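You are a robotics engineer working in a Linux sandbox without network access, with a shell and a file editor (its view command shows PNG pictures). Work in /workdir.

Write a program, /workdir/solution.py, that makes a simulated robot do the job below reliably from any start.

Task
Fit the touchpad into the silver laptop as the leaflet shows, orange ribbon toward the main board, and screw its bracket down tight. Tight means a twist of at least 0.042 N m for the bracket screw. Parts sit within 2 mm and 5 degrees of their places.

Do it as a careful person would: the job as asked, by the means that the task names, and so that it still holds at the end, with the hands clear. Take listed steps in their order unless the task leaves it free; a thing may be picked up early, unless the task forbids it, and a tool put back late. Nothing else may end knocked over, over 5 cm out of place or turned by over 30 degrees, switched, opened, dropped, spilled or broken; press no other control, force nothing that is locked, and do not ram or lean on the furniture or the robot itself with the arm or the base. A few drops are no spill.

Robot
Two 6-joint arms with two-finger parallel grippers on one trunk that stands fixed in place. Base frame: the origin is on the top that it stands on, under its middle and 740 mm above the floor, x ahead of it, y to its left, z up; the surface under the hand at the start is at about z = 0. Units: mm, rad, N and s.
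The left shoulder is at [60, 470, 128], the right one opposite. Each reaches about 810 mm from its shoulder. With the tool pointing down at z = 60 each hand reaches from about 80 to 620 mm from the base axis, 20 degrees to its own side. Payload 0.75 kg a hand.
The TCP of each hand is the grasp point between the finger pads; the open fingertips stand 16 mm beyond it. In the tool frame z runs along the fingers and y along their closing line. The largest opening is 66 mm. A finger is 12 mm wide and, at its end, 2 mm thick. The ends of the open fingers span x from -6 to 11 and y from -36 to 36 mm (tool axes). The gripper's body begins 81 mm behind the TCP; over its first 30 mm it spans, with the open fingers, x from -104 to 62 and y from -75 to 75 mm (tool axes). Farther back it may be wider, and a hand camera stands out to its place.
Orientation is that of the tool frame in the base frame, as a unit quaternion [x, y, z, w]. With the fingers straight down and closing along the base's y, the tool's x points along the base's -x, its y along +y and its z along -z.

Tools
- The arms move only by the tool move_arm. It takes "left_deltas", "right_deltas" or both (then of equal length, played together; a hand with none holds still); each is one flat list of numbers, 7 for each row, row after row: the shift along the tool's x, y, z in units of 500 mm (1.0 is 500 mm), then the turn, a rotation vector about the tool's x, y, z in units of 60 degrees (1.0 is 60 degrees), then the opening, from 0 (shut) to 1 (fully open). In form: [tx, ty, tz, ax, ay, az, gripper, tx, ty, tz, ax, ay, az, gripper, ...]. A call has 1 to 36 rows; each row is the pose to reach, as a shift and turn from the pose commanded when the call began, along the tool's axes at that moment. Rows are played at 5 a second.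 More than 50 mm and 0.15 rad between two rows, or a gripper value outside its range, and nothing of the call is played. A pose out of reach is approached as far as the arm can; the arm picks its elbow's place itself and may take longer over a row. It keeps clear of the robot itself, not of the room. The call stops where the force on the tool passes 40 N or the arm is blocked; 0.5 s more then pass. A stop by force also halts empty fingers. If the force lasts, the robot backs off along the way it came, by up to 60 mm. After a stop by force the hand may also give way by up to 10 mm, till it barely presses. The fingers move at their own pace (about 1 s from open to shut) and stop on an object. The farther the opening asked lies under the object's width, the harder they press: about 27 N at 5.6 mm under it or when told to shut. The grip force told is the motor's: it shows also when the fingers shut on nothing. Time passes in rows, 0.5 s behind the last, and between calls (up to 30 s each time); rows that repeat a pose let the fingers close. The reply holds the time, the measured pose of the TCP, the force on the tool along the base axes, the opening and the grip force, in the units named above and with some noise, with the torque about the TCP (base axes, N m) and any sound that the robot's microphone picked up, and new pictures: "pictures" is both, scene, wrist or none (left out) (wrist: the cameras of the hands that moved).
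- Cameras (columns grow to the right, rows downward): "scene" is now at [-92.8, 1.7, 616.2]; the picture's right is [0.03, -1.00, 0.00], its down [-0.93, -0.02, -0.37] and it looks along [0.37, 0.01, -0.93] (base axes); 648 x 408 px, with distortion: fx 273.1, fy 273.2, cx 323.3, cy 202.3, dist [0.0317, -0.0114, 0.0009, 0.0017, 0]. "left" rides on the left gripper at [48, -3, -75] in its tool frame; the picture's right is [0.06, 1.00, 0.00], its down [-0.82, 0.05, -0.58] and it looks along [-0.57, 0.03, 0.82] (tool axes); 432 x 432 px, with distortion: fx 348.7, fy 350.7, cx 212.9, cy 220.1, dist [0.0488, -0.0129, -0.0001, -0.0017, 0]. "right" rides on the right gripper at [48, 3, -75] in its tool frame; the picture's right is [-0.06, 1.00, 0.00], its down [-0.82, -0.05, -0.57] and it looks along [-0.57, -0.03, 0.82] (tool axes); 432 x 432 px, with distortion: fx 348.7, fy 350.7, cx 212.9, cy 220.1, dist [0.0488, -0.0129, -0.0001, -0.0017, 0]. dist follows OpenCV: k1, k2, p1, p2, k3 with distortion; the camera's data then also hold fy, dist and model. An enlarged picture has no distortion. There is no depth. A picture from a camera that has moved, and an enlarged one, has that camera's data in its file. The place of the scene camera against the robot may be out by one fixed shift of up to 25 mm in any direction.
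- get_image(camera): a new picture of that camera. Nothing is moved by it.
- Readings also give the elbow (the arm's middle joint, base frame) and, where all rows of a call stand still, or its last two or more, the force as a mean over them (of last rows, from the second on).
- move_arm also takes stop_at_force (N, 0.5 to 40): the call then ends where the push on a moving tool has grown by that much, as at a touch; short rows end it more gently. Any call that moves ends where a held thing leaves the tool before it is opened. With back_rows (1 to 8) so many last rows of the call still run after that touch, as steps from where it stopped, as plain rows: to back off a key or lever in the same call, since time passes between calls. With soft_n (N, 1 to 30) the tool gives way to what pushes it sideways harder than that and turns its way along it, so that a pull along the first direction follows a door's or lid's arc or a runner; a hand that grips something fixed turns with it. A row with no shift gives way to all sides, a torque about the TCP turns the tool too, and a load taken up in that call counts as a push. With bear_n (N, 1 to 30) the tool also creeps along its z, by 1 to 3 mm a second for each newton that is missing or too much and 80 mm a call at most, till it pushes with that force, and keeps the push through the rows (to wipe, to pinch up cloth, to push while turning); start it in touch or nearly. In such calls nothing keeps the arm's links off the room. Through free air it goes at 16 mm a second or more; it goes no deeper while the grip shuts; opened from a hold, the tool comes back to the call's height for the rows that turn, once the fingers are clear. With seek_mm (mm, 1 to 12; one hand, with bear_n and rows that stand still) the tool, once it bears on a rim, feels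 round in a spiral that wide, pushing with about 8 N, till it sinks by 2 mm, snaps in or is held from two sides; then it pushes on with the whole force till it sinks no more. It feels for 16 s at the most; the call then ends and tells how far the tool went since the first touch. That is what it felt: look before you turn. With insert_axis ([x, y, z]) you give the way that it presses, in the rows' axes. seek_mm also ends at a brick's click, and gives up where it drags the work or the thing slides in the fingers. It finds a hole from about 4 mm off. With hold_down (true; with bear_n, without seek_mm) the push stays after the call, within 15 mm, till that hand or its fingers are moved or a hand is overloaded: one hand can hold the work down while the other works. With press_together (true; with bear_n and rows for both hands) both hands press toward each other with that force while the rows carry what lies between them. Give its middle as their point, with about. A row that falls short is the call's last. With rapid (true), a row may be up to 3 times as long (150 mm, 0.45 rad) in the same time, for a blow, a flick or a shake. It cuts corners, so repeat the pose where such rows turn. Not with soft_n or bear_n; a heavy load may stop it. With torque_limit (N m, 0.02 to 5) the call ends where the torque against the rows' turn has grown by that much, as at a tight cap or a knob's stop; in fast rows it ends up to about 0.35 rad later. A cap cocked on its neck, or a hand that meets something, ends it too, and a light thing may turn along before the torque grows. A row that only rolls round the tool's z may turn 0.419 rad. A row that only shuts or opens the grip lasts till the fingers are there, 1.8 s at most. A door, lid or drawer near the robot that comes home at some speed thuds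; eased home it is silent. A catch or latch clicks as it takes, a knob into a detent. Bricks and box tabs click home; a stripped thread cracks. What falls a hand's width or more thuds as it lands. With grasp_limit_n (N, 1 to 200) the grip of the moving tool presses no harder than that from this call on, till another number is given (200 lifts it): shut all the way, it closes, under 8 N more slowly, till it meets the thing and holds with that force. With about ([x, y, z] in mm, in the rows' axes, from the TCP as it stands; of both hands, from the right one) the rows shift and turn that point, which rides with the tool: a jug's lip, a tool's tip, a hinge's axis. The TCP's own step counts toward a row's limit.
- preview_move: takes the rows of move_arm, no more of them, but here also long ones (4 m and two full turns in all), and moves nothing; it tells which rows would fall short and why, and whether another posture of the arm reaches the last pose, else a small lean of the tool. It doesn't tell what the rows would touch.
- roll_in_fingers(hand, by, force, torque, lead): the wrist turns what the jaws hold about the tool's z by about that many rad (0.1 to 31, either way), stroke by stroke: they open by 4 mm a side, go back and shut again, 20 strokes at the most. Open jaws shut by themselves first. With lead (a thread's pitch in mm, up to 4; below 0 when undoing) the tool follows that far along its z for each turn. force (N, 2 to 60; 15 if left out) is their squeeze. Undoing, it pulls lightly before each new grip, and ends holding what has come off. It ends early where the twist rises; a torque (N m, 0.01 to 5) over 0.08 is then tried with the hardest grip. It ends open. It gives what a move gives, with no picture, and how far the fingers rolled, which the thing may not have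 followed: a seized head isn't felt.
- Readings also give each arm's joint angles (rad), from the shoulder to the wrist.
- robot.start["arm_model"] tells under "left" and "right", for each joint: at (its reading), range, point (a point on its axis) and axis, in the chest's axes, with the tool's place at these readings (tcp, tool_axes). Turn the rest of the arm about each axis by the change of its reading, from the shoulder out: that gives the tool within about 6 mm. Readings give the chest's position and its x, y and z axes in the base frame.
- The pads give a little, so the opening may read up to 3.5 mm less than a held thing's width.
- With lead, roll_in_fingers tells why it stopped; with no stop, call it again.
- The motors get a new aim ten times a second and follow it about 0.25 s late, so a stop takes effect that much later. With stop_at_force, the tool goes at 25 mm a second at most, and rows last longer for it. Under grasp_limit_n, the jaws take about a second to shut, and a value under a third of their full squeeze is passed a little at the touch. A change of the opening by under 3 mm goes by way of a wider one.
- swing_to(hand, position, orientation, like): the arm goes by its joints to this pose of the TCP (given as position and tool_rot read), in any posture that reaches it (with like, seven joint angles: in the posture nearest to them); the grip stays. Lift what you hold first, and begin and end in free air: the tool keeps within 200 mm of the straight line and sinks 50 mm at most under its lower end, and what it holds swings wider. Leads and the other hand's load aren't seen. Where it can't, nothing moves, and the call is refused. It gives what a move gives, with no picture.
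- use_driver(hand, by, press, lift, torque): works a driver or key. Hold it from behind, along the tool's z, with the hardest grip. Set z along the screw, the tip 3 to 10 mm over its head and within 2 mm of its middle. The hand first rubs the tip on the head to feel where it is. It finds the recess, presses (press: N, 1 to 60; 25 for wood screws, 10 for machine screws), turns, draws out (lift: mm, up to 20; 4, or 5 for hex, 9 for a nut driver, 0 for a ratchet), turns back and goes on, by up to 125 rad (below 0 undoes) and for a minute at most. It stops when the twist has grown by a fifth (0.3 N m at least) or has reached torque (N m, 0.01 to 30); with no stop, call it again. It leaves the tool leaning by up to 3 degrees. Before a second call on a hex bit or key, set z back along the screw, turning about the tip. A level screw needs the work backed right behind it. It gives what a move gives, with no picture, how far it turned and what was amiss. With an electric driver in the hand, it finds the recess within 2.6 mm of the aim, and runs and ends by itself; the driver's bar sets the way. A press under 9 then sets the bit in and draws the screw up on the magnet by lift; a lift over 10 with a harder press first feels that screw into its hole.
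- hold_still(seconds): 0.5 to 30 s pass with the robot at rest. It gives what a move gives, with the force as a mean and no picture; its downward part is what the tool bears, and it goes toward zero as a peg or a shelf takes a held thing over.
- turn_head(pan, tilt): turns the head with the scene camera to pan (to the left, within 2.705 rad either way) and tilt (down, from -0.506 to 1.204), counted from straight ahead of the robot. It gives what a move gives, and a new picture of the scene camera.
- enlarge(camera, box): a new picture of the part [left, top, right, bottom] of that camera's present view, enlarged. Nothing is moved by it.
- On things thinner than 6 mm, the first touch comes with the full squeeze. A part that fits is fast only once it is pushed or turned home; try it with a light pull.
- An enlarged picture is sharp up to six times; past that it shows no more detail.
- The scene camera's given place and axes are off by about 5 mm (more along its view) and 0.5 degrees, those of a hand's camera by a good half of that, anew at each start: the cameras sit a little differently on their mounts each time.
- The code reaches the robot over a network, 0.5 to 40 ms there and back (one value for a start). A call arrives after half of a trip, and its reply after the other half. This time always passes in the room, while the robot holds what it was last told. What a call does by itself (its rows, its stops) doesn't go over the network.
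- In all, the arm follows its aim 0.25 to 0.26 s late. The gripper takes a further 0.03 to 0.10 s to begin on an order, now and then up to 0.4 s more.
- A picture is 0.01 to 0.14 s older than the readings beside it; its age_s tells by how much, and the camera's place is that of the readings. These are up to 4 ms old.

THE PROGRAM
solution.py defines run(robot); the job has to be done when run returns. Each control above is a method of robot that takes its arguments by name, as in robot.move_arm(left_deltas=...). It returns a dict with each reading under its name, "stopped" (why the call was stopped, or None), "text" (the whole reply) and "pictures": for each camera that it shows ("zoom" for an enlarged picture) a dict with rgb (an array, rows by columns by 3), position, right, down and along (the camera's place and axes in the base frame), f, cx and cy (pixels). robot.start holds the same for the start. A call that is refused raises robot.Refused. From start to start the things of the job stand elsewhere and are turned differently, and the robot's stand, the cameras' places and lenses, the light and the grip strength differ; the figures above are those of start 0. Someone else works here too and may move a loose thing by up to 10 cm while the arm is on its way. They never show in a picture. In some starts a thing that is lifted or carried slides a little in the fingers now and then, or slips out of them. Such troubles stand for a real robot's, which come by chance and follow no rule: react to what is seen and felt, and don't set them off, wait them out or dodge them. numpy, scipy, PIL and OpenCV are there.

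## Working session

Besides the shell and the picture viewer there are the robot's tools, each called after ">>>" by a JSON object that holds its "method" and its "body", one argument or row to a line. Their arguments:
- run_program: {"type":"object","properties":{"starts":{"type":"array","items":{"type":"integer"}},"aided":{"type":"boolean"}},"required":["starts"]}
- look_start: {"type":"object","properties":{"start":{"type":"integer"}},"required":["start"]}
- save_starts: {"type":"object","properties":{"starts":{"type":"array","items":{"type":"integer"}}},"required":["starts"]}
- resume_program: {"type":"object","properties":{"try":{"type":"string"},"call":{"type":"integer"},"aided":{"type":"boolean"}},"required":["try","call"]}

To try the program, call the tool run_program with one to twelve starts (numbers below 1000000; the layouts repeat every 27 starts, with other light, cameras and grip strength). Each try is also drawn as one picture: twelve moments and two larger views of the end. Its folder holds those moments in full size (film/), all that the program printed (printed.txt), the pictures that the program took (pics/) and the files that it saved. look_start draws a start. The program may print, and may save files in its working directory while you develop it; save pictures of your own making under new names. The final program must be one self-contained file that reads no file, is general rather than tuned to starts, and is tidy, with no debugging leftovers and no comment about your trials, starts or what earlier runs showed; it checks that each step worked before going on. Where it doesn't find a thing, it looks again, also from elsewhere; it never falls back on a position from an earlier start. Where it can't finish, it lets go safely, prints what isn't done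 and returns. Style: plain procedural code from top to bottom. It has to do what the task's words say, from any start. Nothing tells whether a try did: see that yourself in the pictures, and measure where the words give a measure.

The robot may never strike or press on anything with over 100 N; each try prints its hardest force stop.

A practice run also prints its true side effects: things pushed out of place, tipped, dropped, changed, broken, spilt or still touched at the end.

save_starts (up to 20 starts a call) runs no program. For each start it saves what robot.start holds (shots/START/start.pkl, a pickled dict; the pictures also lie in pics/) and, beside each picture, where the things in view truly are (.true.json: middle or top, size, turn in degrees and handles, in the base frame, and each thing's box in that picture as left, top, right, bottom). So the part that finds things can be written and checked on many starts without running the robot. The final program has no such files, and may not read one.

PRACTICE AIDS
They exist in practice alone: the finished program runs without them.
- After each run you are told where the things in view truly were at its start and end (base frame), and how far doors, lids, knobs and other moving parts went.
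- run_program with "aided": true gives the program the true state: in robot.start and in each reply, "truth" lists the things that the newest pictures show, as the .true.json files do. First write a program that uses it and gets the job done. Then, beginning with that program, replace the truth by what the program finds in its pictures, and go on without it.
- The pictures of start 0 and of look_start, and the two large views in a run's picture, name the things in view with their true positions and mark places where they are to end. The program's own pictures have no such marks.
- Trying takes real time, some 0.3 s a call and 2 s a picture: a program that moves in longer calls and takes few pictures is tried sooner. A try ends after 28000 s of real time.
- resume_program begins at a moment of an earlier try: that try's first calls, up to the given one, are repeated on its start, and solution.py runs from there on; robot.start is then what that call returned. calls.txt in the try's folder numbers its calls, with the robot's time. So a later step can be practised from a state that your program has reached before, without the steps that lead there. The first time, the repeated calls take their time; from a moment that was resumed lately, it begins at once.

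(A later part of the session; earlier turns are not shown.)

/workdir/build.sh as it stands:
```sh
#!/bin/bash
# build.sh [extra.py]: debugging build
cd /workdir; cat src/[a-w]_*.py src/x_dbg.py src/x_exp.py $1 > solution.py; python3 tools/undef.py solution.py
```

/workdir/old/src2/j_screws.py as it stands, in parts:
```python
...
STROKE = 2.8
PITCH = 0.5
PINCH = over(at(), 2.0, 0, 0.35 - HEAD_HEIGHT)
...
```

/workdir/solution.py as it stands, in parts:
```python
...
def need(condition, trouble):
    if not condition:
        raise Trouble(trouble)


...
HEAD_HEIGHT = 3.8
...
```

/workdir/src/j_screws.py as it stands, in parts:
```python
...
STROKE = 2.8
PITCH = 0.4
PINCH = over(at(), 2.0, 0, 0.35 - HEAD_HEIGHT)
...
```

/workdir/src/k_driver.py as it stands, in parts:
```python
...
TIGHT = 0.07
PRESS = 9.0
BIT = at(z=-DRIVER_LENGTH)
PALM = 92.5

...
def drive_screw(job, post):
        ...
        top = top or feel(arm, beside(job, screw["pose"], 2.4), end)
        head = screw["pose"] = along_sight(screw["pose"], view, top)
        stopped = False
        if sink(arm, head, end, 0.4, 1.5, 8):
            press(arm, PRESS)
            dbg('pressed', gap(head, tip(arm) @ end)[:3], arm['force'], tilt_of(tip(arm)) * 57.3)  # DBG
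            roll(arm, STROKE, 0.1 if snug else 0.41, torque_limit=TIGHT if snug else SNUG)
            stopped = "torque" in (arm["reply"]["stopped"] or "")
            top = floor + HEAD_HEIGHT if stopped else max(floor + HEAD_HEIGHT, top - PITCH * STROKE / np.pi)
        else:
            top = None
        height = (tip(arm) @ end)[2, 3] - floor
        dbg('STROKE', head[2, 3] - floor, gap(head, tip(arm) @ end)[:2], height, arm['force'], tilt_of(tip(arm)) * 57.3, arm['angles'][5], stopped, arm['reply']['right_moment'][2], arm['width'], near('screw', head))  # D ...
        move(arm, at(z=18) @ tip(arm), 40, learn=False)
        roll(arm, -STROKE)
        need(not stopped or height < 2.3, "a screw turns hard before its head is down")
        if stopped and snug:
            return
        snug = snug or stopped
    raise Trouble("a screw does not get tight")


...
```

```bash
cd /workdir; cat src/b_vision.py src/e_shapes.py
```

```text
# ---------------------------------------------------------------- finding outlines in pictures
#
# An outline is an array with one row for each edge point: its place (3), the edge's direction (3), the way out
# of the shape (3), the colour mix that is greater inside than outside (3) and the height of the wall below it.

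LIGHT = np.array([1, 1, 1]) / 3
WARM = np.array([1.0, 0, -1.0])
BRASS = np.array([0.5, 0, -1.0])
GREEN = np.array([-1.0, 2.0, -1.0])
ANY = np.zeros(3)


def line(a, b, colour, wall=0.0, step=1.5):
    """An edge from a to b, with the inside on its left."""
    a, b = np.array(a, float), np.array(b, float)
    count = max(1, round(norm(b - a) / step))
    along = (b - a) / norm(b - a)
    places = a + np.outer((np.arange(count) + 0.5) / count, b - a)
    return np.c_[places, np.tile(np.r_[along, along[1], -along[0], 0, colour, wall], (count, 1))]


def rectangle(x0, x1, y0, y1, z, colour, wall=0.0, cut=0.7, step=1.5):
    sides = [((x0 + cut, y0), (x1 - cut, y0)), ((x1, y0 + cut), (x1, y1 - cut)),
             ((x1 - cut, y1), (x0 + cut, y1)), ((x0, y1 - cut), (x0, y0 + cut))]
    return np.vstack([line((*a, z), (*b, z), colour, wall, step) for a, b in sides])


def circle(x, y, z, radius, colour, wall=0.0, count=24, hole=False):
    a = np.arange(count) * 2 * np.pi / count
    out = np.c_[np.cos(a), np.sin(a), 0 * a]
    along = np.c_[-np.sin(a), np.cos(a), 0 * a]
    sign = -1 if hole else 1
    return np.c_[out * radius + (x, y, z), sign * along, sign * out, np.tile(np.r_[colour, wall], (count, 1))]


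def seen_from(eye, points):
    return (points - eye)[:, :2] / (eye - points)[:, 2:]


def silhouette(corners, eye, colour, hiders=(), step=1.0):
    """The outline that a convex body shows to an eye above it, where other convex bodies don't cover it."""
    hull = corners[ConvexHull(seen_from(eye, corners)).vertices]
    outline = np.vstack([line(a, b, colour, step=step) for a, b in zip(hull, np.roll(hull, 1, 0))])
    outline[:, 6:9] = outline[:, :3] - corners.mean(0)
    for hider in hiders:
        sides = ConvexHull(seen_from(eye, hider)).equations
        outline = outline[(seen_from(eye, outline[:, :3]) @ sides[:, :2].T + sides[:, 2] > 0).any(1)]
    return outline


def moved(outline, T):
    turned = [outline[:, k:k + 3] @ T[:3, :3].T for k in (3, 6)]
    return np.hstack([apply(T, outline[:, :3]), *turned, outline[:, 9:]])


def project(view, points):
    """Pixels and depths of points that are given in the frame in which the view has its pose."""
    local = apply(inv(view["pose"]), points)
    depth = np.maximum(local[..., 2], 1.0)
    return local[..., :2] / depth[..., None] * view["f"] + (view["cx"], view["cy"]), depth


def on_plane(view, pixel, z):
    ray = view["pose"][:3, :3] @ ((pixel[0] - view["cx"]) / view["f"], (pixel[1] - view["cy"]) / view["f"], 1)
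    return view["pose"][:3, 3] + ray * (z - view["pose"][2, 3]) / ray[2]


def sample(image, pixels, border=cv2.BORDER_REPLICATE):
    grid = np.clip(pixels, -1e4, 1e4).astype(np.float32)
    if grid.ndim == 2:
        return cv2.remap(image, grid[None], None, cv2.INTER_LINEAR, borderMode=border)[0]
    return cv2.remap(image, grid, None, cv2.INTER_LINEAR, borderMode=border)


def make_view(picture, camera):
    rgb = cv2.GaussianBlur(np.asarray(picture["rgb"], np.float32), (0, 0), 0.8)
    clear = np.zeros(rgb.shape[:2], np.uint8)
    clear[3:-3, 3:-3] = 255
    return dict(rgb=rgb, clear=clear, pose=camera, f=picture["f"], cx=picture["cx"], cy=picture["cy"])


def hide(view, corners, margin=2):
    """Marks what lies behind a convex body as not seen."""
    hull = cv2.convexHull(np.clip(project(view, corners)[0], -3e4, 3e4).round().astype(np.int32))
    cv2.fillPoly(view["clear"], [hull], 0)
    cv2.polylines(view["clear"], [hull], True, 0, 2 * int(margin) + 1)


def is_clear(view, pixels):
    return sample(view["clear"], pixels, cv2.BORDER_CONSTANT) == 255


def outward(along, out):
    normals = along[:, ::-1] * (1, -1) / (np.linalg.norm(along, axis=1)[:, None] + 1e-9)
    return normals * np.where((normals * out).sum(1) < 0, -1, 1)[:, None]


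def lay_out(view, outline, T):
    """Where an outline at pose T shows: points, pixels, outward normals, doubt (pixels) and what is in sight.

    Where the wall under an edge faces the camera, the edge may show anywhere on that wall."""
    points = outline[:, :3].copy()
    pixels = project(view, apply(T, points))[0]
    along = project(view, apply(T, points + 0.05 * outline[:, 3:6]))[0] - pixels
    out = project(view, apply(T, points + 0.05 * outline[:, 6:9]))[0] - pixels
    normals = outward(along, out)
    foot = project(view, apply(T, points - np.outer(outline[:, 12], (0, 0, 1))))[0]
    doubt = np.maximum(((foot - pixels) * normals).sum(1), 0) / 2
    points[:, 2] -= (doubt > 0) * outline[:, 12] / 2
    pixels = project(view, apply(T, points))[0]
    return points, pixels, normals, doubt, is_clear(view, pixels)


def find_edges(view, pixels, normals, colours, reach, least=0.03):
    """Looks along each normal for the step in colour; gives its distance in pixels, nan where there is none."""
    steps = np.arange(-np.ceil(reach) - 1.5, np.ceil(reach) + 1.6, 0.5)
    spots = pixels[:, None] + normals[:, None] * steps[:, None]
    side = normals[:, None, ::-1] * (1, -1)
    rgb = sum(sample(view["rgb"], spots + k * side) for k in (-1, 0, 1)) / 3
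    fall = (rgb[:, :-4] - rgb[:, 4:]) / 2
    fall = np.where(colours.any(1)[:, None], (fall * colours[:, None]).sum(2), np.sqrt((fall ** 2).mean(2)))
    steps = steps[2:-2]
    contrast = fall / (rgb.mean(2)[:, 2:-2] + 20) * is_clear(view, spots[:, 2:-2])
    peak = (fall[:, 1:-1] >= fall[:, :-2]) & (fall[:, 1:-1] > fall[:, 2:]) & (contrast[:, 1:-1] > least)
    merit = peak * np.sqrt(np.abs(contrast[:, 1:-1])) * np.exp(-0.7 * (steps[1:-1] / reach) ** 2)
    rows, best = np.arange(len(pixels)), merit.argmax(1) + 1
    a, b, c = fall[rows, best - 1], fall[rows, best], fall[rows, best + 1]
    found = steps[best] + 0.25 * (a - c) / np.minimum(a - 2 * b + c, -1e-6)
    return np.where(merit.max(1) > 0, found, np.nan)


def fit(sights, T, slack, reach=3.0, prior=None):
    """Moves a thing from pose T onto its edges in the sights (view, outline), looking up to reach (mm) away.

    slack tells how far the pose may lie from the prior, along and about its own axes (mm, rad). Gives the
    pose, the share of the points in sight that met an edge, and the pose's information matrix."""
    prior = T if prior is None else prior
    stiffness = np.diag(1 / np.square(slack))
    share, information = 0.0, stiffness
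    for shrink in (1, 0.7, 0.4, 0.2, 0.1, 0):
        matches, in_sight = [], 0
        for view, outline in sights:
            points, pixels, normals, doubt, seen = lay_out(view, outline, T)
            if seen.sum() < 3:
                continue
            scale = view["f"] / np.median(project(view, apply(T, points[seen]))[1])
            span = max(2.5, 0.15 * scale, reach * shrink * scale)
            seen &= doubt < span
            if not seen.any():
                continue
            in_sight += seen.sum()
            offset = find_edges(view, pixels[seen], normals[seen], outline[seen, 9:12], span)
            use = np.flatnonzero(seen)[np.isfinite(offset)]
            target = (pixels[use] * normals[use]).sum(1) + offset[np.isfinite(offset)]
            noise = np.hypot(max(0.35, 0.04 * scale, reach * shrink * scale / 4), doubt[use])
            matches.append((view, points[use], normals[use], target, noise))
        if sum(len(match[1]) for match in matches) < 8:
            return T, 0.0, stiffness
        for _ in range(4):
            slopes, misses = [], []
            for view, points, normals, target, noise in matches:
                M = inv(view["pose"]) @ T
                local = apply(M, points)
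                flat = local[:, :2] / local[:, 2:]
                pull = np.c_[normals, -(normals * flat).sum(1)] * view["f"] / local[:, 2:] @ M[:3, :3]
                slopes.append(np.c_[pull, np.cross(points, pull)] / noise[:, None])
                misses.append((target - ((flat * view["f"] + (view["cx"], view["cy"])) * normals).sum(1)) / noise)
            slopes, misses = np.vstack(slopes), np.concatenate(misses)
            weighted = slopes.T / (1 + (misses / 2.5) ** 2) ** 2
            information = weighted @ slopes / 4 + stiffness
            home = gap(np.eye(4), inv(T) @ prior)
            step = np.linalg.solve(information, weighted @ misses / 4 + stiffness @ home)
            T = T @ pose(step[:3], step[3:])
        share = (np.abs(misses) < 2.5).sum() / max(in_sight, 20)
    return T, float(share), information


def doubled(x, y):
    """Directions at twice their angle, so that opposite ones agree."""
    return np.stack([x * x - y * y, 2 * x * y], -1)


def search(view, outline, T, radius, yaws, cell=1.0):
    """The pose in the plane of T, within radius and at one of the yaws, where the outline matches best; its score."""
    size = int(np.hypot(*outline[:, :2].T).max() / cell * 1.15) + 3
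    half = size + int(radius / cell)
    x, y = np.meshgrid(*[np.arange(-half, half + 1) * cell] * 2)
    pixels, depth = project(view, apply(T, np.dstack([x, y, 0 * x])))
    soft = cv2.GaussianBlur(view["rgb"], (0, 0), max(0.3, 0.4 * cell * view["f"] / max(depth[half, half], 50)))
    flat = cv2.GaussianBlur(np.log(sample(soft, pixels) + 20), (0, 0), 1.5)
    clear = cv2.erode(is_clear(view, pixels).astype(np.uint8), np.ones((3, 3), np.uint8))
    dy, dx = np.gradient(flat, axis=(0, 1))
    fields = []
    for colour in np.unique(outline[:, 9:12], axis=0):
        slope = np.dstack([dx @ colour, dy @ colour]) if colour.any() else doubled(dx, dy).mean(2)
        slope *= (clear / (np.linalg.norm(slope, axis=2) + (0.04 if colour.any() else 0.04 ** 2)))[..., None]
        fields.append((colour.any(), (outline[:, 9:12] == colour).all(1), slope.astype(np.float32)))
    eye = apply(inv(T), view["pose"][:3, 3])
    best = (-np.inf, T)
    for yaw in yaws:
        rays = apply(at(yaw=yaw), [outline[:, :3] + 0.05 * way for way in (0, outline[:, 3:6], outline[:, 6:9])]) - eye
        points, along, out = (eye - rays * eye[2] / rays[..., 2:])[..., :2]
        out = outward(along - points, out - points)
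        cells = np.clip((points / cell).round().astype(int) + size, 0, 2 * size)
        score = 0
        for signed, chosen, slope in fields:
            stamp = np.zeros((2 * size + 1, 2 * size + 1, 2), np.float32)
            np.add.at(stamp, (cells[chosen, 1], cells[chosen, 0]), (-out if signed else doubled(*out.T))[chosen])
            score = score + cv2.matchTemplate(slope, stamp, cv2.TM_CCORR) / len(outline)
        _, top, _, (column, row) = cv2.minMaxLoc(score)
        if top > best[0]:
            best = (top, T @ at((column + size - half) * cell, (row + size - half) * cell, 0, yaw))
    return best[1], best[0]


# ---------------------------------------------------------------- the shapes of the things
#
# Each thing's x runs along it, and its y toward the main board where it belongs in the laptop. Its origin is the
# middle of its top face; the seat's is the middle of its floor.

POSTS = [(-58, -14.05), (58, 14.05), (-58, 14.05), (58, -14.05)]
POST_TOP = 4.55
RACK_HOLES = [32.2 * k for k in (-1.5, -0.5, 0.5, 1.5)]
RACK_TO_HEAD = 8.8
SCREW_LENGTH = 8.2
HEAD_HEIGHT = 3.8
DRIVER_LENGTH = 136.0
TUBE_TOP = 38.0

# Round bodies, as (height, radius) pairs.
CAP = [(-14, 8.0), (-12, 8.5), (-3, 8.5), (0, 6.0)]
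HANDLE = [(-67, 9.7), (-14, 9.7)]
COLLAR = [(-86, 3.8), (-78, 6.95), (-67, 6.95)]
SHAFT = [(6, 2.15), (50, 2.15)]
BLADE = [(0, 1.28), (1.4, 2.15), (6, 2.15)]
FOOT = [(-8, 34.3), (0, 34.3)]
TUBE = [(0, 12), (90, 12)]


def round_body(profile, count=32):
    return np.vstack([circle(0, 0, z, radius, ANY, count=count)[:, :3] for z, radius in profile])


def laptop_outline():
    """What stays in sight of the laptop when the parts are in: the ribbon's lead and the main board's edge."""
    return np.vstack([rectangle(-6, 6, 29.55, 58, 0.2, WARM),
                      line((-90, 58.08, 0.2), (-8, 58.08, 0.2), -LIGHT, step=3),
                      line((8, 58.08, 0.2), (90, 58.08, 0.2), -LIGHT, step=3)])


def posts_outline():
    return np.vstack([laptop_outline()] + [circle(x, y, POST_TOP, 4.15, WARM, POST_TOP) for x, y in POSTS])


def seat_outline():
    return np.vstack([posts_outline(), rectangle(-48, 48, -27, 27, 0, -LIGHT, cut=9.2)])


def pad_outline():
    board = np.vstack([rectangle(-47.5, 47.5, -26.5, 26.5, 0, GREEN, cut=2.1),
                       rectangle(-28.55, 40.28, -21.54, 21.32, 0, LIGHT, cut=1.1),
                       rectangle(-27.69, 39.42, -20.68, 20.46, 0, -LIGHT, cut=1.1)])
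    ribbon = [line((-9.1, 26, 0.2), (-9.1, 22, 0.2), WARM, step=0.7),
              line((9.1, 22, 0.2), (9.1, 26, 0.2), WARM, step=0.7),
              line((8, 26.6, 0.2), (-8, 26.6, 0.2), WARM, step=0.7),
              line((-10, 14.37, 0.2), (10, 14.37, 0.2), LIGHT, step=0.7)]
    return np.vstack([board[(np.abs(board[:, 0]) > 13) | (board[:, 1] < 0)], *ribbon])


def bracket_outline(colour):
    ends = rectangle(-64, 64, -20, 20, 0, colour, 1.2)
    windows = [circle(x, 0, 0, 9.13, colour, 1.2, 36, True) for x in (-26, 0, 26)]
    holes = [circle(x, y, 0, 2.0, colour, 1.2, 16, True) for x, y in POSTS]
    return np.vstack([ends[np.abs(ends[:, 0]) > 46], *windows, *holes])


def hole_outline():
    """The brass post, as it shows through a hole of the bracket."""
    return circle(0, 0, -0.4, 2.2, -BRASS, 0.5, 48, True)


def rack_outline(screws):
    heads = [moved(head_outline(24), at(x, 0, RACK_TO_HEAD)) for x in screws]
    return np.vstack([rectangle(-65, 65, -20, 20, 0, WARM, 9), *heads])


def head_outline(count=48):
    return circle(0, 0, -0.7, 3.27, -LIGHT, HEAD_HEIGHT - 0.7, count)


def held_head_outline():
    outline = head_outline(96)
    return outline[np.abs(outline[:, 1]) < 2.5]


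def collar_outline(eye):
    outline = silhouette(round_body(COLLAR, 96), eye, WARM, [round_body(HANDLE)], 0.3)
    return outline[outline[:, 2] < -82]


def driver_outline(eye):
    return np.vstack([silhouette(round_body(CAP, 48), eye, WARM),
                      silhouette(round_body(COLLAR, 64), eye, WARM, [round_body(HANDLE)])])


def bit_outline(eye):
    """The two crossed blades and the shaft above them, about the screwdriver's end."""
    blade = np.vstack([box(radius, 0.46, z, z) for z, radius in BLADE])
    bodies = [blade, blade[:, [1, 0, 2]], round_body(SHAFT)]
    outline = np.vstack([silhouette(body, eye, -LIGHT, bodies[:k] + bodies[k + 1:], step)
                         for k, (body, step) in enumerate(zip(bodies, (0.15, 0.15, 1)))])
    return outline[outline[:, 2] < 20]


def stand_outline(eye):
    return silhouette(round_body(FOOT, 64), eye, -GREEN, [round_body(TUBE)], 3)


def socket_outline():
    return circle(0, 0, 0, 2.65, -LIGHT, count=48)


def finger_outline(width):
    """The edges of both fingers, about the point between their tips."""
    edges = [((8.52, -0.14, -0.11), (-1.2, -0.14, -0.03), (0, -1, 0.3)),
             ((-1.55, -0.14, -0.03), (-11.73, 2.6, -30), (-1, -1, 0)),
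             ((8.52, -0.14, -0.11), (8.52, 1.43, -0.11), (1, 0, 0)),
             ((8.52, 1.43, -0.11), (12.47, 10.39, -20), (1, 0, 0))]
    finger = []
    for a, b, out in edges:
        finger.append(line(a, b, -LIGHT, step=0.7))
        finger[-1][:, 6:9] = out
    finger = np.vstack(finger)
    finger[:, 1] += width / 2
    return np.vstack([finger, finger * np.r_[np.tile((1, -1, 1), 3), np.ones(4)]])


def finger_body(width, side):
    corners = np.array([(-1.6, -0.2, 0), (8.6, -0.2, 0), (8.6, 1.5, 0), (-1.6, 1.5, 0),
                        (-27, 6, -75), (24, 6, -75), (24, 36, -75), (-27, 36, -75)])
    return (corners + (0, width / 2, 0)) * (1, side, 1)


def box(x, y, z0, z1):
    return np.array([(i * x, j * y, z) for i in (-1, 1) for j in (-1, 1) for z in (z0, z1)], float)
```

```bash
cd /workdir; cat src/f_look.py src/g_find.py src/h_travel.py src/i_parts.py src/x_dbg.py src/x_exp.py; cat tools/ed.py tools/resume.py
```

```text
# ---------------------------------------------------------------- looking with a hand's camera

FREE = [30, 30, 30, 0.15, 0.15, 0.3]
LEVEL = [30, 30, 0.3, 0.004, 0.004, 0.3]
LYING = [30, 30, 5, 0.003, 0.003, 0.3]
UPRIGHT = [30, 30, 5, 0.015, 0.015, 0.001]
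FROM_AFAR = [60, 60, 40, 0.01, 0.01, 0.3]


def zoom_box(lens, camera, points, margin=6.0):
    """The part of a camera's picture that holds the points, with the picture's proportions."""
    size = np.array(lens["rgb"].shape[1::-1], float)
    if points is None:
        return [0, 0, int(size[0]), int(size[1])]
    pixels = project(dict(lens, pose=camera), points)[0]
    low, high = np.clip(pixels.min(0) - margin, 0, size), np.clip(pixels.max(0) + margin, 0, size)
    span = size * np.clip(((high - low) / size).max(), 1 / 6, 1)
    corner = np.clip((low + high - span) / 2, 0, size - span)
    return [int(round(v)) for v in (*corner, *(corner + span))]


def eye(arm):
    return tip(arm) @ arm["mount"]


def look(arm, points=None, fingers=False):
    """A view from the hand, enlarged round the points. The fingers are masked out unless they are asked for."""
    send(arm, [arm["aim"]])
    reply = arm["robot"].enlarge(camera=arm["hand"], box=zoom_box(arm["lens"], eye(arm), points))
    view = make_view(reply["pictures"]["zoom"], eye(arm))
    for side in () if fingers else (-1, 1):
        hide(view, apply(tip(arm), finger_body(arm["width"], side)), 1 + view["f"] / 250)
    return view


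def find_fingers(arm):
    """Corrects the camera's place on the hand from where it sees the fingertips. Tells whether it saw them."""
    view, outline, here = look(arm, fingers=True), finger_outline(arm["width"]), tip(arm)
    T, score = max((search(view, outline, here @ at(z=z), 9, [0], 0.3) for z in range(-8, 9, 2)),
                   key=lambda found: found[1])
    T, share, _ = fit([(view, outline)], T, [3, 3, 3, 0.005, 0.005, 0.005], 1.5, here)
    dbg('fingers', score, share, gap(np.eye(4), inv(here) @ T) * DEG); shot('fingers', view, [(outline, T)])  # DBG
    if share > 0.8:
        arm["mount"] = inv(T) @ view["pose"]
    return share > 0.8


def correct(arm, seen, known, information, loose):
    """Corrects the arm's offsets so that a thing that was seen at one pose lies at its known one.

    Of a loose thing only the height is known, and that it lies level. Gives the change of the hand's pose."""
    before = tip(arm)
    slope = np.c_[jacobian_at(arm, seen[:3, 3]) @ offset_basis(arm, arm["angles"]), np.eye(6)[:, :3]]
    axes = np.kron(np.eye(2), seen[:3, :3])
    noise = axes @ inv(information) @ axes.T + np.diag(np.square([0.2, 0.2, 0.2, 0.002, 0.002, 0.002]))
    noise += loose * np.diag([1e6, 1e6, 0.1, 0, 0, 10])
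    spread = arm["offset_spread"] + np.diag(np.square([0.0005] * 8 + [0.1] * 3))
    gain = spread @ slope.T @ inv(slope @ spread @ slope.T + noise)
    arm["offset"] = arm["offset"] + gain @ gap(seen, known)
    arm["offset_spread"] = spread - gain @ slope @ spread
    return tip(arm) @ inv(before)


def outline_in(view, thing, T):
    """A thing's outline; that of a round thing depends on where it is seen from."""
    outline = thing["outline"]
    return outline(apply(inv(T), view["pose"][:3, 3])) if callable(outline) else outline


def yaws_within(turn, step):
    return np.linspace(-turn, turn, 2 * round(turn / step) + 1)


def locate(thing, view, radius=0.0, turn=0.0, slack=None, heights=(0,)):
    """Finds a thing in a view, within a radius and turn of its pose. Keeps the new pose and tells if it is there."""
    T, score = thing["pose"], 1.0
    if radius:
        yaws, cell = yaws_within(min(turn, thing["turn"]), 0.07), thing["cell"] * np.interp(radius, (8, 60), (1, 2))
        T, score = max((search(view, outline_in(view, thing, T), at(z=z) @ T, radius, yaws, cell) for z in heights),
                       key=lambda found: found[1])
    prior = T
    for reach in (5, 2):
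        sights = [(view, outline_in(view, thing, T))]
        T, share, information = fit(sights, T, slack or thing["slack"], reach * thing["cell"], prior)
    dbg('locate', thing['name'], score, share, gap(thing['pose'], T) * DEG, '@', T[:3, 3]); shot(thing['name'], view, [(sights[0][1], T)])  # DBG
    if share < 0.6 or (radius > 10 and score < 0.12):
        return False
    thing.update(pose=T, share=share, information=information)
    return True


def locate_in_hand(arm, view, radius=0.0, slack=None):
    """Measures anew how the held thing lies in the fingers. Tells whether it was seen."""
    thing = arm["holds"]
    thing["pose"] = tip(arm) @ thing["held"]
    seen = locate(thing, view, slack=slack) or (radius and locate(thing, view, radius, slack=slack))
    thing["held"] = inv(tip(arm)) @ thing["pose"]
    return seen


def sight(arm, thing, view, radius=4.0, turn=0.0, loose=True):
    """Locates a thing that lies level at a known height, and corrects the arm's offsets by it."""
    known = thing["pose"]
    if not locate(thing, view, radius, turn, FREE):
        return False
    for _ in range(1 if loose else 2):
        seen = thing["pose"]
        change = correct(arm, seen, level(seen, thing["z"]) if loose else known, thing["information"], loose)
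        view["pose"], thing["pose"] = change @ view["pose"], change @ seen
    T = fit([(view, thing["outline"])], thing["pose"], LEVEL, 1, level(thing["pose"], thing["z"]))[0]
    dbg('   after', gap(thing['pose'], T) * DEG, arm['offset'][:8] * 57.3, arm['offset'][8:])  # DBG
    thing["pose"] = level(T, thing["z"]) if loose else known
    return True


# ---------------------------------------------------------------- finding things on the table


def make_thing(name, outline, z, side, turn=np.pi, cell=1.0, slack=FREE):
    """A thing whose origin stands z above the table and that looks the same after twice the turn.

    Until it is found, its pose only tells on which side of the table the search begins."""
    return dict(name=name, outline=outline, z=z, pose=at(170, 300 * side, z), turn=turn, cell=cell, slack=slack)


def scene_view(robot, head, points):
    picture = robot.enlarge(camera="scene", box=zoom_box(head, camera_pose(head), points))["pictures"]["zoom"]
    return make_view(picture, camera_pose(picture))


def survey(robot, thing):
    """Searches the table tile by tile with the head's camera. Gives a close view of the thing, or None."""
    tiles = [at(x, y, thing["z"]) for x in (90, 310) for y in (-480, -240, 0, 240, 480)]
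    tiles.sort(key=lambda tile: apart(tile, thing["pose"]))
    for pan in (0, 0.5, -0.5):
        head = robot.turn_head(pan=pan, tilt=1.2)["pictures"]["scene"]
        for tile in tiles:
            view = scene_view(robot, head, apply(tile, box(190, 190, 0, 0)))
            T, score = search(view, outline_in(view, thing, tile), tile, 130, yaws_within(thing["turn"], 0.09), 2.0)
            dbg('tile', thing['name'], tile[:2, 3], score, T[:2, 3], yaw_of(T) * 57.3); shot('tile ' + thing['name'], view, [(outline_in(view, thing, T), T)])  # DBG
            if score < 0.25:
                continue
            if thing["turn"] < np.pi and np.sin(yaw_of(T)) > 0:
                T = T @ at(yaw=np.pi)
            view = scene_view(robot, head, apply(T, 1.2 * outline_in(view, thing, T)[:, :3]))
            found = dict(thing, pose=T)
            if locate(found, view, 12, 0.1, FROM_AFAR):
                thing.update(pose=level(found["pose"], thing["z"]), seen=found["pose"])
                return view
    return None


# ---------------------------------------------------------------- getting to a thing


def driver_gap(job, arm, T):
    """How far the hand at pose T stays from the screwdriver in its stand."""
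    if arm["holds"] is job["driver"]:
        return np.inf
    half = arm["opening"] / 2
    hand = [((-13, -half - 14, -30), (15, half + 14, 0)), ((-27, -half - 36, -96), (25, half + 36, -30)),
            ((-25, -75, -250), (25, 75, -96)), ((-104, -24, -250), (62, 24, -80))]
    axis = apply(inv(T) @ job["stand"]["pose"], np.outer(np.linspace(0, DRIVER_LENGTH, 18), (0, 0, 1)))
    return min(np.linalg.norm(axis - np.clip(axis, *corners), axis=1).min() for corners in hand) - 10


def travel(job, arm, goal, height=50):
    """Goes up, across and down to a pose: at the given height, or as much higher as the screwdriver needs."""
    while height < 175:
        poses = line_of_poses(arm, raised(tip(arm), height), raised(goal, height), 100)
        if min(driver_gap(job, arm, T) for T in poses) > 25:
            break
        height += 20
    for T in (raised(tip(arm), height), raised(goal, height), goal):
        if norm(gap(tip(arm), T) * np.repeat([1, 100], 3)) > 3:
            need(move(arm, T) or apart(tip(arm), T) < 5, f"the {arm['hand']} arm was stopped on its way")


def rest(job, arm):
    """Takes an arm out of the head camera's view and out of the other arm's way."""
    side = np.sign(arm["chain"]["points"][0, 1])
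    move(arm, raised(tip(arm), 180))
    arm["opening"] = OPEN
    travel(job, arm, over(at(290, 300 * side, 260), yaw=-0.6 * side), 180)


def find(job, thing):
    """Finds a thing with the head's camera; of the rack it also counts the screws."""
    view = survey(job["robot"], thing)
    need(view is not None, f"the {thing['name']} was not found")
    if thing is job["rack"]:
        heads = {x: dict(job["screw"], pose=thing["seen"] @ at(x, 0, RACK_TO_HEAD)) for x in RACK_HOLES}
        stock_rack(thing, [x for x, head in heads.items() if locate(head, view)])


def stock_rack(rack, screws):
    rack.update(screws=screws, outline=rack_outline(screws))


def reach_for(job, arm, thing, grasps, height):
    """Brings the hand to a height above a thing, and follows the thing if it is no longer where it was.

    grasps(arm, thing) lists poses of the hand in the thing's frame; gives the first that the arm has room for."""
    for _ in range(4):
        before = thing["pose"]
        for grasp in grasps(arm, thing):
            way_down = [at(z=z) @ before @ grasp for z in (height, height / 2, 0)]
            clear = thing is job["stand"] or min(driver_gap(job, arm, T) for T in way_down) > 12
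            if clear and reaches(arm, way_down):
                break
        else:
            raise Trouble(f"the {thing['name']} lies where the arm can't take it")
        dbg('grasp', thing['name'], (before @ grasp)[:3, 3], angles_for(arm, before @ grasp, arm['angles'])[5], tilt_of(grasp))  # DBG
        travel(job, arm, way_down[0])
        view = look(arm)
        if not locate(thing, view, 15, 0.1) and not locate(thing, view, 120, np.pi, heights=(-8, 0, 8)):
            opening = arm["opening"]
            rest(job, arm)
            find(job, thing)
            arm["opening"] = opening
        elif apart(before, thing["pose"]) < 15 and norm(gap(before, thing["pose"])[3:]) < 0.15:
            return grasp
    raise Trouble(f"the hand's camera did not find the {thing['name']}")


def calibrate(job, arm):
    """Learns the arm's offsets and its camera's place from views of the laptop and of its own fingertips."""
    seat = job["seat"]
    side, yaw = (1, np.pi) if arm["hand"] == "right" else (-1, 0)
    lost = f"the {arm['hand']} hand's camera did not find the laptop"
    arm["opening"] = OPEN
    travel(job, arm, over(seat["pose"], 20 * side, 0, 120, yaw), 190)
    if not sight(arm, seat, look(arm), 75, 0.2, False):
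        rest(job, arm)
        find(job, seat)
        raise Trouble(lost)
    arm["opening"] = 58
    travel(job, arm, over(seat["pose"], 105 * side, 8, 17, yaw))
    need(find_fingers(arm), f"the {arm['hand']} hand's camera did not find its fingers")
    arm["offset_spread"] += np.diag(np.square([0.003] * 8 + [4] * 3))
    sight(arm, seat, look(arm), 8, 0, False)
    arm["opening"] = OPEN
    move(arm, over(seat["pose"], 30 * side, 0, 50, yaw))
    need(sight(arm, seat, look(arm), 8, 0, False), lost)


# ---------------------------------------------------------------- the touchpad and the bracket


def part_grasps(arm, part):
    """Across the part: at its middle if possible, else toward its far end, with the hand leaning outward."""
    return [over(at(), shift, 0, -part["depth"], 0, lean)
            for shift, lean in ((3.7, 0), (14, 0), (24, 0), (14, 0.2), (24, 0.2), (30, 0.35), (30, 0.5))]


def take_part(job, part):
    arm = job["left"]
    arm["opening"] = OPEN
    grasp = reach_for(job, arm, part, part_grasps, 80)
    for height, speed in ((22, 150), (0, 30)):
        move(arm, part["pose"] @ at(z=height) @ grasp, speed)
        need(locate(part, look(arm), 4), f"the {part['name']} was gone when the hand came down")
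    settle(arm, part["pose"] @ grasp, 1.5, 0.7, 0.02, tries=8)
    grab(arm, part)
    part["outline"] = part["later_outline"]
    move(arm, at(z=25) @ tip(arm), 60)


def check_part(job, part):
    """Looks at a part in the laptop. Tells whether it lies flat in its place."""
    arm, seat = job["left"], job["seat"]
    arm["opening"] = OPEN
    move(arm, over(seat["pose"], -30, 0, 50))
    view = look(arm)
    laptop = dict(seat, outline=part["around"])
    need(locate(part, view, 8, 0.1), f"the {part['name']} was not seen in the laptop")
    need(locate(laptop, view, 4, slack=[20, 20, 0.5, 0.003, 0.003, 0.02]), "the laptop was not seen")
    miss = gap(at(z=part["top"]), inv(laptop["pose"]) @ part["pose"])
    dbg('PLACED', part['name'], miss * DEG, tr(part['name'], 'laptop'))  # DBG
    return norm(miss[:2]) < 1.5 and abs(miss[2]) < 1.0 and np.abs(miss[3:]).max() < 0.025


def fit_part(job, part):
    arm, seat = job["left"], job["seat"]
    if not arm["holds"]:
        take_part(job, part)
    for height in (18, 9):
        goal = seat["pose"] @ at(z=part["top"] + height) @ inv(part["held"])
        travel(job, arm, goal, 45 if apart(tip(arm), goal) > 15 else 0)
        view = look(arm)
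        need(locate_in_hand(arm, view, 15), f"the {part['name']} was not seen in the fingers")
        hide(view, apply(part["pose"], part["body"]), 3)
        need(locate(seat, view, 4, slack=[20, 20, 0.3, 0.003, 0.003, 0.01]), "the seat was not seen")
        seat["pose"] = level(seat["pose"], seat["z"])
    goal = seat["pose"] @ at(z=part["top"]) @ inv(part["held"])
    settle(arm, at(z=7) @ goal, 0.6, 1.5, point=part["held"][:3, 3])
    for height in (3, 0, -0.7):
        move(arm, at(z=height) @ goal, 10)
        dbg('lower', height, gap(goal, tip(arm)) * DEG, arm['force'])  # DBG
    release(arm, part["width"] + 9)
    move(arm, at(z=25) @ goal, 40)
    need(check_part(job, part), f"the {part['name']} does not lie flat in its place")
    seat["outline"] = part["around"]


import pickle as _pk, time as _tm
TAG={'tag':None,'n':0,'t0':_tm.time(),'state':{},'arms':{}}
class Spy:
    def __init__(s,robot):
        s._r=robot; s.start=robot.start; s.Refused=robot.Refused; s._log('start',{},robot.start)
    def _log(s,name,kw,r):
        TAG['state'].update({k:v for k,v in r.items() if k not in('pictures','truth','text','arm_model')})
        if 'truth' in r: TAG['truth']=r['truth']
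        d=dict(r); d['what']=('zoom '+kw['camera']) if name=='enlarge' else name; d['kw']=kw; d['tag']=TAG['tag']; d['state']=dict(TAG['state']); d['n']=TAG['n']; d.setdefault('pictures',{})
        d['arms']={h:{k:v for k,v in a.items() if k not in('robot','reply','lens','holds')} for h,a in TAG['arms'].items()}
        d['holds']={h:a['holds'] and a['holds']['name'] for h,a in TAG['arms'].items()}
        if TAG.get('job'): d['job']={k:{a:b for a,b in t.items() if a not in('outline','later_outline','around','information','body')} if isinstance(t,dict) else t for k,t in TAG['job'].items() if k not in('robot','left','right')}
        if name=='enlarge': d['pictures']={}
        if name=='start' and 'first' in TAG: d['first']=TAG['first']
        for k,t in (TAG.get('job') or {}).items():
            if isinstance(t,dict) and isinstance(t.get('outline'),np.ndarray) and TAG.setdefault('outl',{}).get(k) is not t['outline']:
                TAG['outl'][k]=t['outline']; d.setdefault('outl',{})[k]=t['outline']
        d['real']=_tm.time()-TAG['t0']
        with open('log.pkl','ab') as f: _pk.dump(d,f)
    def __getattr__(s,name):
        def call(**kw):
            r=getattr(s._r,name)(**kw); TAG['n']+=1; s._log(name,kw,r); return r
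        return call
def dbg(*a):
    with open('dbg.txt','a') as f: print('[%d %.0fs]'%(TAG['n'],TAG['state'].get('t',0)),*[np.round(x,2) if isinstance(x,(float,np.ndarray)) else x for x in a],file=f)
np.set_printoptions(suppress=True,linewidth=200)
DEG=np.array([1,1,1,57.3,57.3,57.3])
_make_arm=make_arm
def make_arm(robot,hand):
    a=_make_arm(robot,hand); TAG['arms'][hand]=a; return a

def shot(name,view,items,k=2):
    TAG['shots']=TAG.get('shots',0)+1
    with open('views.pkl','ab') as f: _pk.dump(dict(n=TAG['n'],name=name,view=dict(view,rgb=view['rgb'].round().astype('u1'),clear=np.packbits(view['clear']>0,1)),items=items),f)
def truth(name):
    return [t for t in TAG.get('truth',[]) if t['name']==name]
def near(name,T):
    L=[t for t in TAG.get('truth',[]) if t['name'].endswith(name)]
    L=sorted(L,key=lambda t:np.hypot(*(np.array(t['centre'][:2])+TAG['job']['right']['offset'][8:10]-T[:2,3])))[:1]
    return ' '.join('%s y%d t%d'%([round(v) for v in t['centre']],t['yaw'],t['tilt']) for t in L)
import re
def notes(l):
    return [x for x in l.get('text','').split('\n') if not re.match(r'(t:|left_|right_|chest|head pan|left joints allow|right joints allow)',x) and x.strip()]
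def tr(*names):
    return ' '.join('%s:%s y%d t%d'%(t['name'].split()[-1],[round(v) for v in t['centre']],t['yaw'],t['tilt']) for n in names for t in TAG.get('truth',[]) if t['name'].endswith(n))
def sub(f,*pairs):
    f='/workdir/src/'+f if not f.startswith('/') else f
    s=open(f).read()
    for a,b in zip(pairs[::2],pairs[1::2]):
        assert s.count(a)==1,(s.count(a),a)
        s=s.replace(a,b)
    open(f,'w').write(s)
def redef(f,name,text):
    import re
    f='/workdir/src/'+f; s=open(f).read(); a=s.index('def '+name+'(')
    m=re.search(r'\n(?=[^\s)])',s[a:]); b=a+m.end() if m else len(s)
    open(f,'w').write(s[:a]+(text.strip('\n')+'\n\n\n' if text else '')+s[b:])
import sys,base64,zlib
sys.path.insert(0,'/workdir')
from tools.lg import *
L=load(sys.argv[1]); n=int(sys.argv[2])
i=[k for k,l in enumerate(L) if l['n']==n][-1]
nx=L[min(i+1,len(L)-1)]
st=L[0].get('first') or {k:v for k,v in L[0].items() if k not in('truth','arms','state','holds')}
st=dict(st,pictures={c:dict(p,rgb=np.zeros(p['rgb'].shape,'u1')) for c,p in st['pictures'].items()})
outl={}
for l in L[:i+2]: outl.update(l.get('outl',{}))
blob=base64.b64encode(zlib.compress(pickle.dumps((st,nx['arms'],nx['holds'],nx['job'],L[i]['state'],outl)))).decode()
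print(f'''
def resume(robot):
    import base64,zlib
    st,arms,holds,things,state,outl=_pk.loads(zlib.decompress(base64.b64decode("{blob}")))
    TAG['n']={n}; TAG['first']=st; TAG['state']=dict(state)
    robot=Spy(robot); robot.start=st
    job=make_job(robot); TAG['job']=job
    for k,t in things.items():
        if isinstance(t,dict) and k in job: job[k].update(t)
        else: job[k]=t
    for k,o in outl.items(): job[k]['outline']=o
    for h,a in arms.items():
        job[h].update(a,reply=dict(state,text='',stopped=None))
        job[h]['holds']=next((t for t in job.values() if isinstance(t,dict) and holds[h] and t.get('name')==holds[h]),None)
    return job
''')
```

```bash
cd /workdir; python3 - <<'E'
from tools.ed import *
sub('j_screws.py','PITCH = 0.4','PITCH = 0.5')
sub('k_driver.py','PRESS = 9.0\n','PRESS = 9.0\nSEATED = 3.05\n',
'top = floor + HEAD_HEIGHT if stopped else max(floor + HEAD_HEIGHT, top - PITCH * STROKE / np.pi)','top = None if stopped else max(floor + SEATED, top - PITCH * STROKE / np.pi)',
'''        need(not stopped or height < 2.3, "a screw turns hard before its head is down")
        if stopped and snug:
            return
''','''        if stopped and snug:
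            need(height < 2.0, "a screw turns hard before its head is down")
            return
''')
E
./build.sh; wc solution.py; grep 'STROKE\|STOP' runs/052_start0/dbg.txt | cut -c1-260
```

```text
 1425  8264 65343 solution.py
[446 715s] STROKE 5.47 [0.05 0.29] 2.66 [ 0.  -1.6 11.1] 0.35 2.8 False 0.0 12.2 [152, -35, 16] y155 t0
[454 728s] STROKE 5.11 [0.17 0.34] 3.79 [-1.5 -2.7 13.5] 0.32 2.79 False -0.01 12.0 [152, -35, 16] y-168 t0
[462 742s] STROKE 4.75 [0.42 0.06] 1.94 [-1.  -3.4 13. ] 0.29 2.79 False -0.03 12.0 [152, -35, 15] y-123 t0
[470 756s] STROKE 4.4 [0.12 0.06] 3.05 [-0.6 -6.1 15.3] 0.27 2.79 False 0.04 12.0 [152, -35, 15] y-79 t0
[478 769s] STROKE 4.04 [ 0.3  -0.19] 0.95 [-0.7 -0.8 12.3] 0.3 2.79 False -0.01 12.0 [152, -35, 14] y-32 t0
[486 783s] STROKE 3.8 [0.52 0.08] 2.17 [ 1.1  2.  13.6] 0.21 2.79 False -0.01 12.0 [152, -35, 14] y47 t0
[494 794s] STOP ['stopped in row 3 (right hand): the torque grew by the amount asked; the commanded pose is now the measured one'] [142.87 -26.92  61.22] [-0.1 -1.1  1.8]
[494 794s] STROKE 3.8 [0.   0.15] 2.11 [-0.1 -1.1  1.8] 0.21 -2.64 True 0.03 12.0 [152, -35, 14] y44 t0
[502 808s] STOP ['stopped in row 18 (right hand): the torque grew by the amount asked; the commanded pose is now the measured one'] [143.01 -25.66  59.67] [ 0.6 -2.8 -1.1]
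[502 808s] STROKE 3.8 [ 0.32 -0.24] 0.56 [ 0.6 -2.8 -1.1] 0.43 -1.29 True 0.06 12.0 [152, -35, 14] y28 t0
[525 841s] STOP ["stopped in row 1 (left hand): the force on the tool changed by as much as was asked; the commanded pose now lies on the row's line, as far along as the tool got"] [294.06 296.61 262.28] [ 1.1 -0.3  2.5]
```

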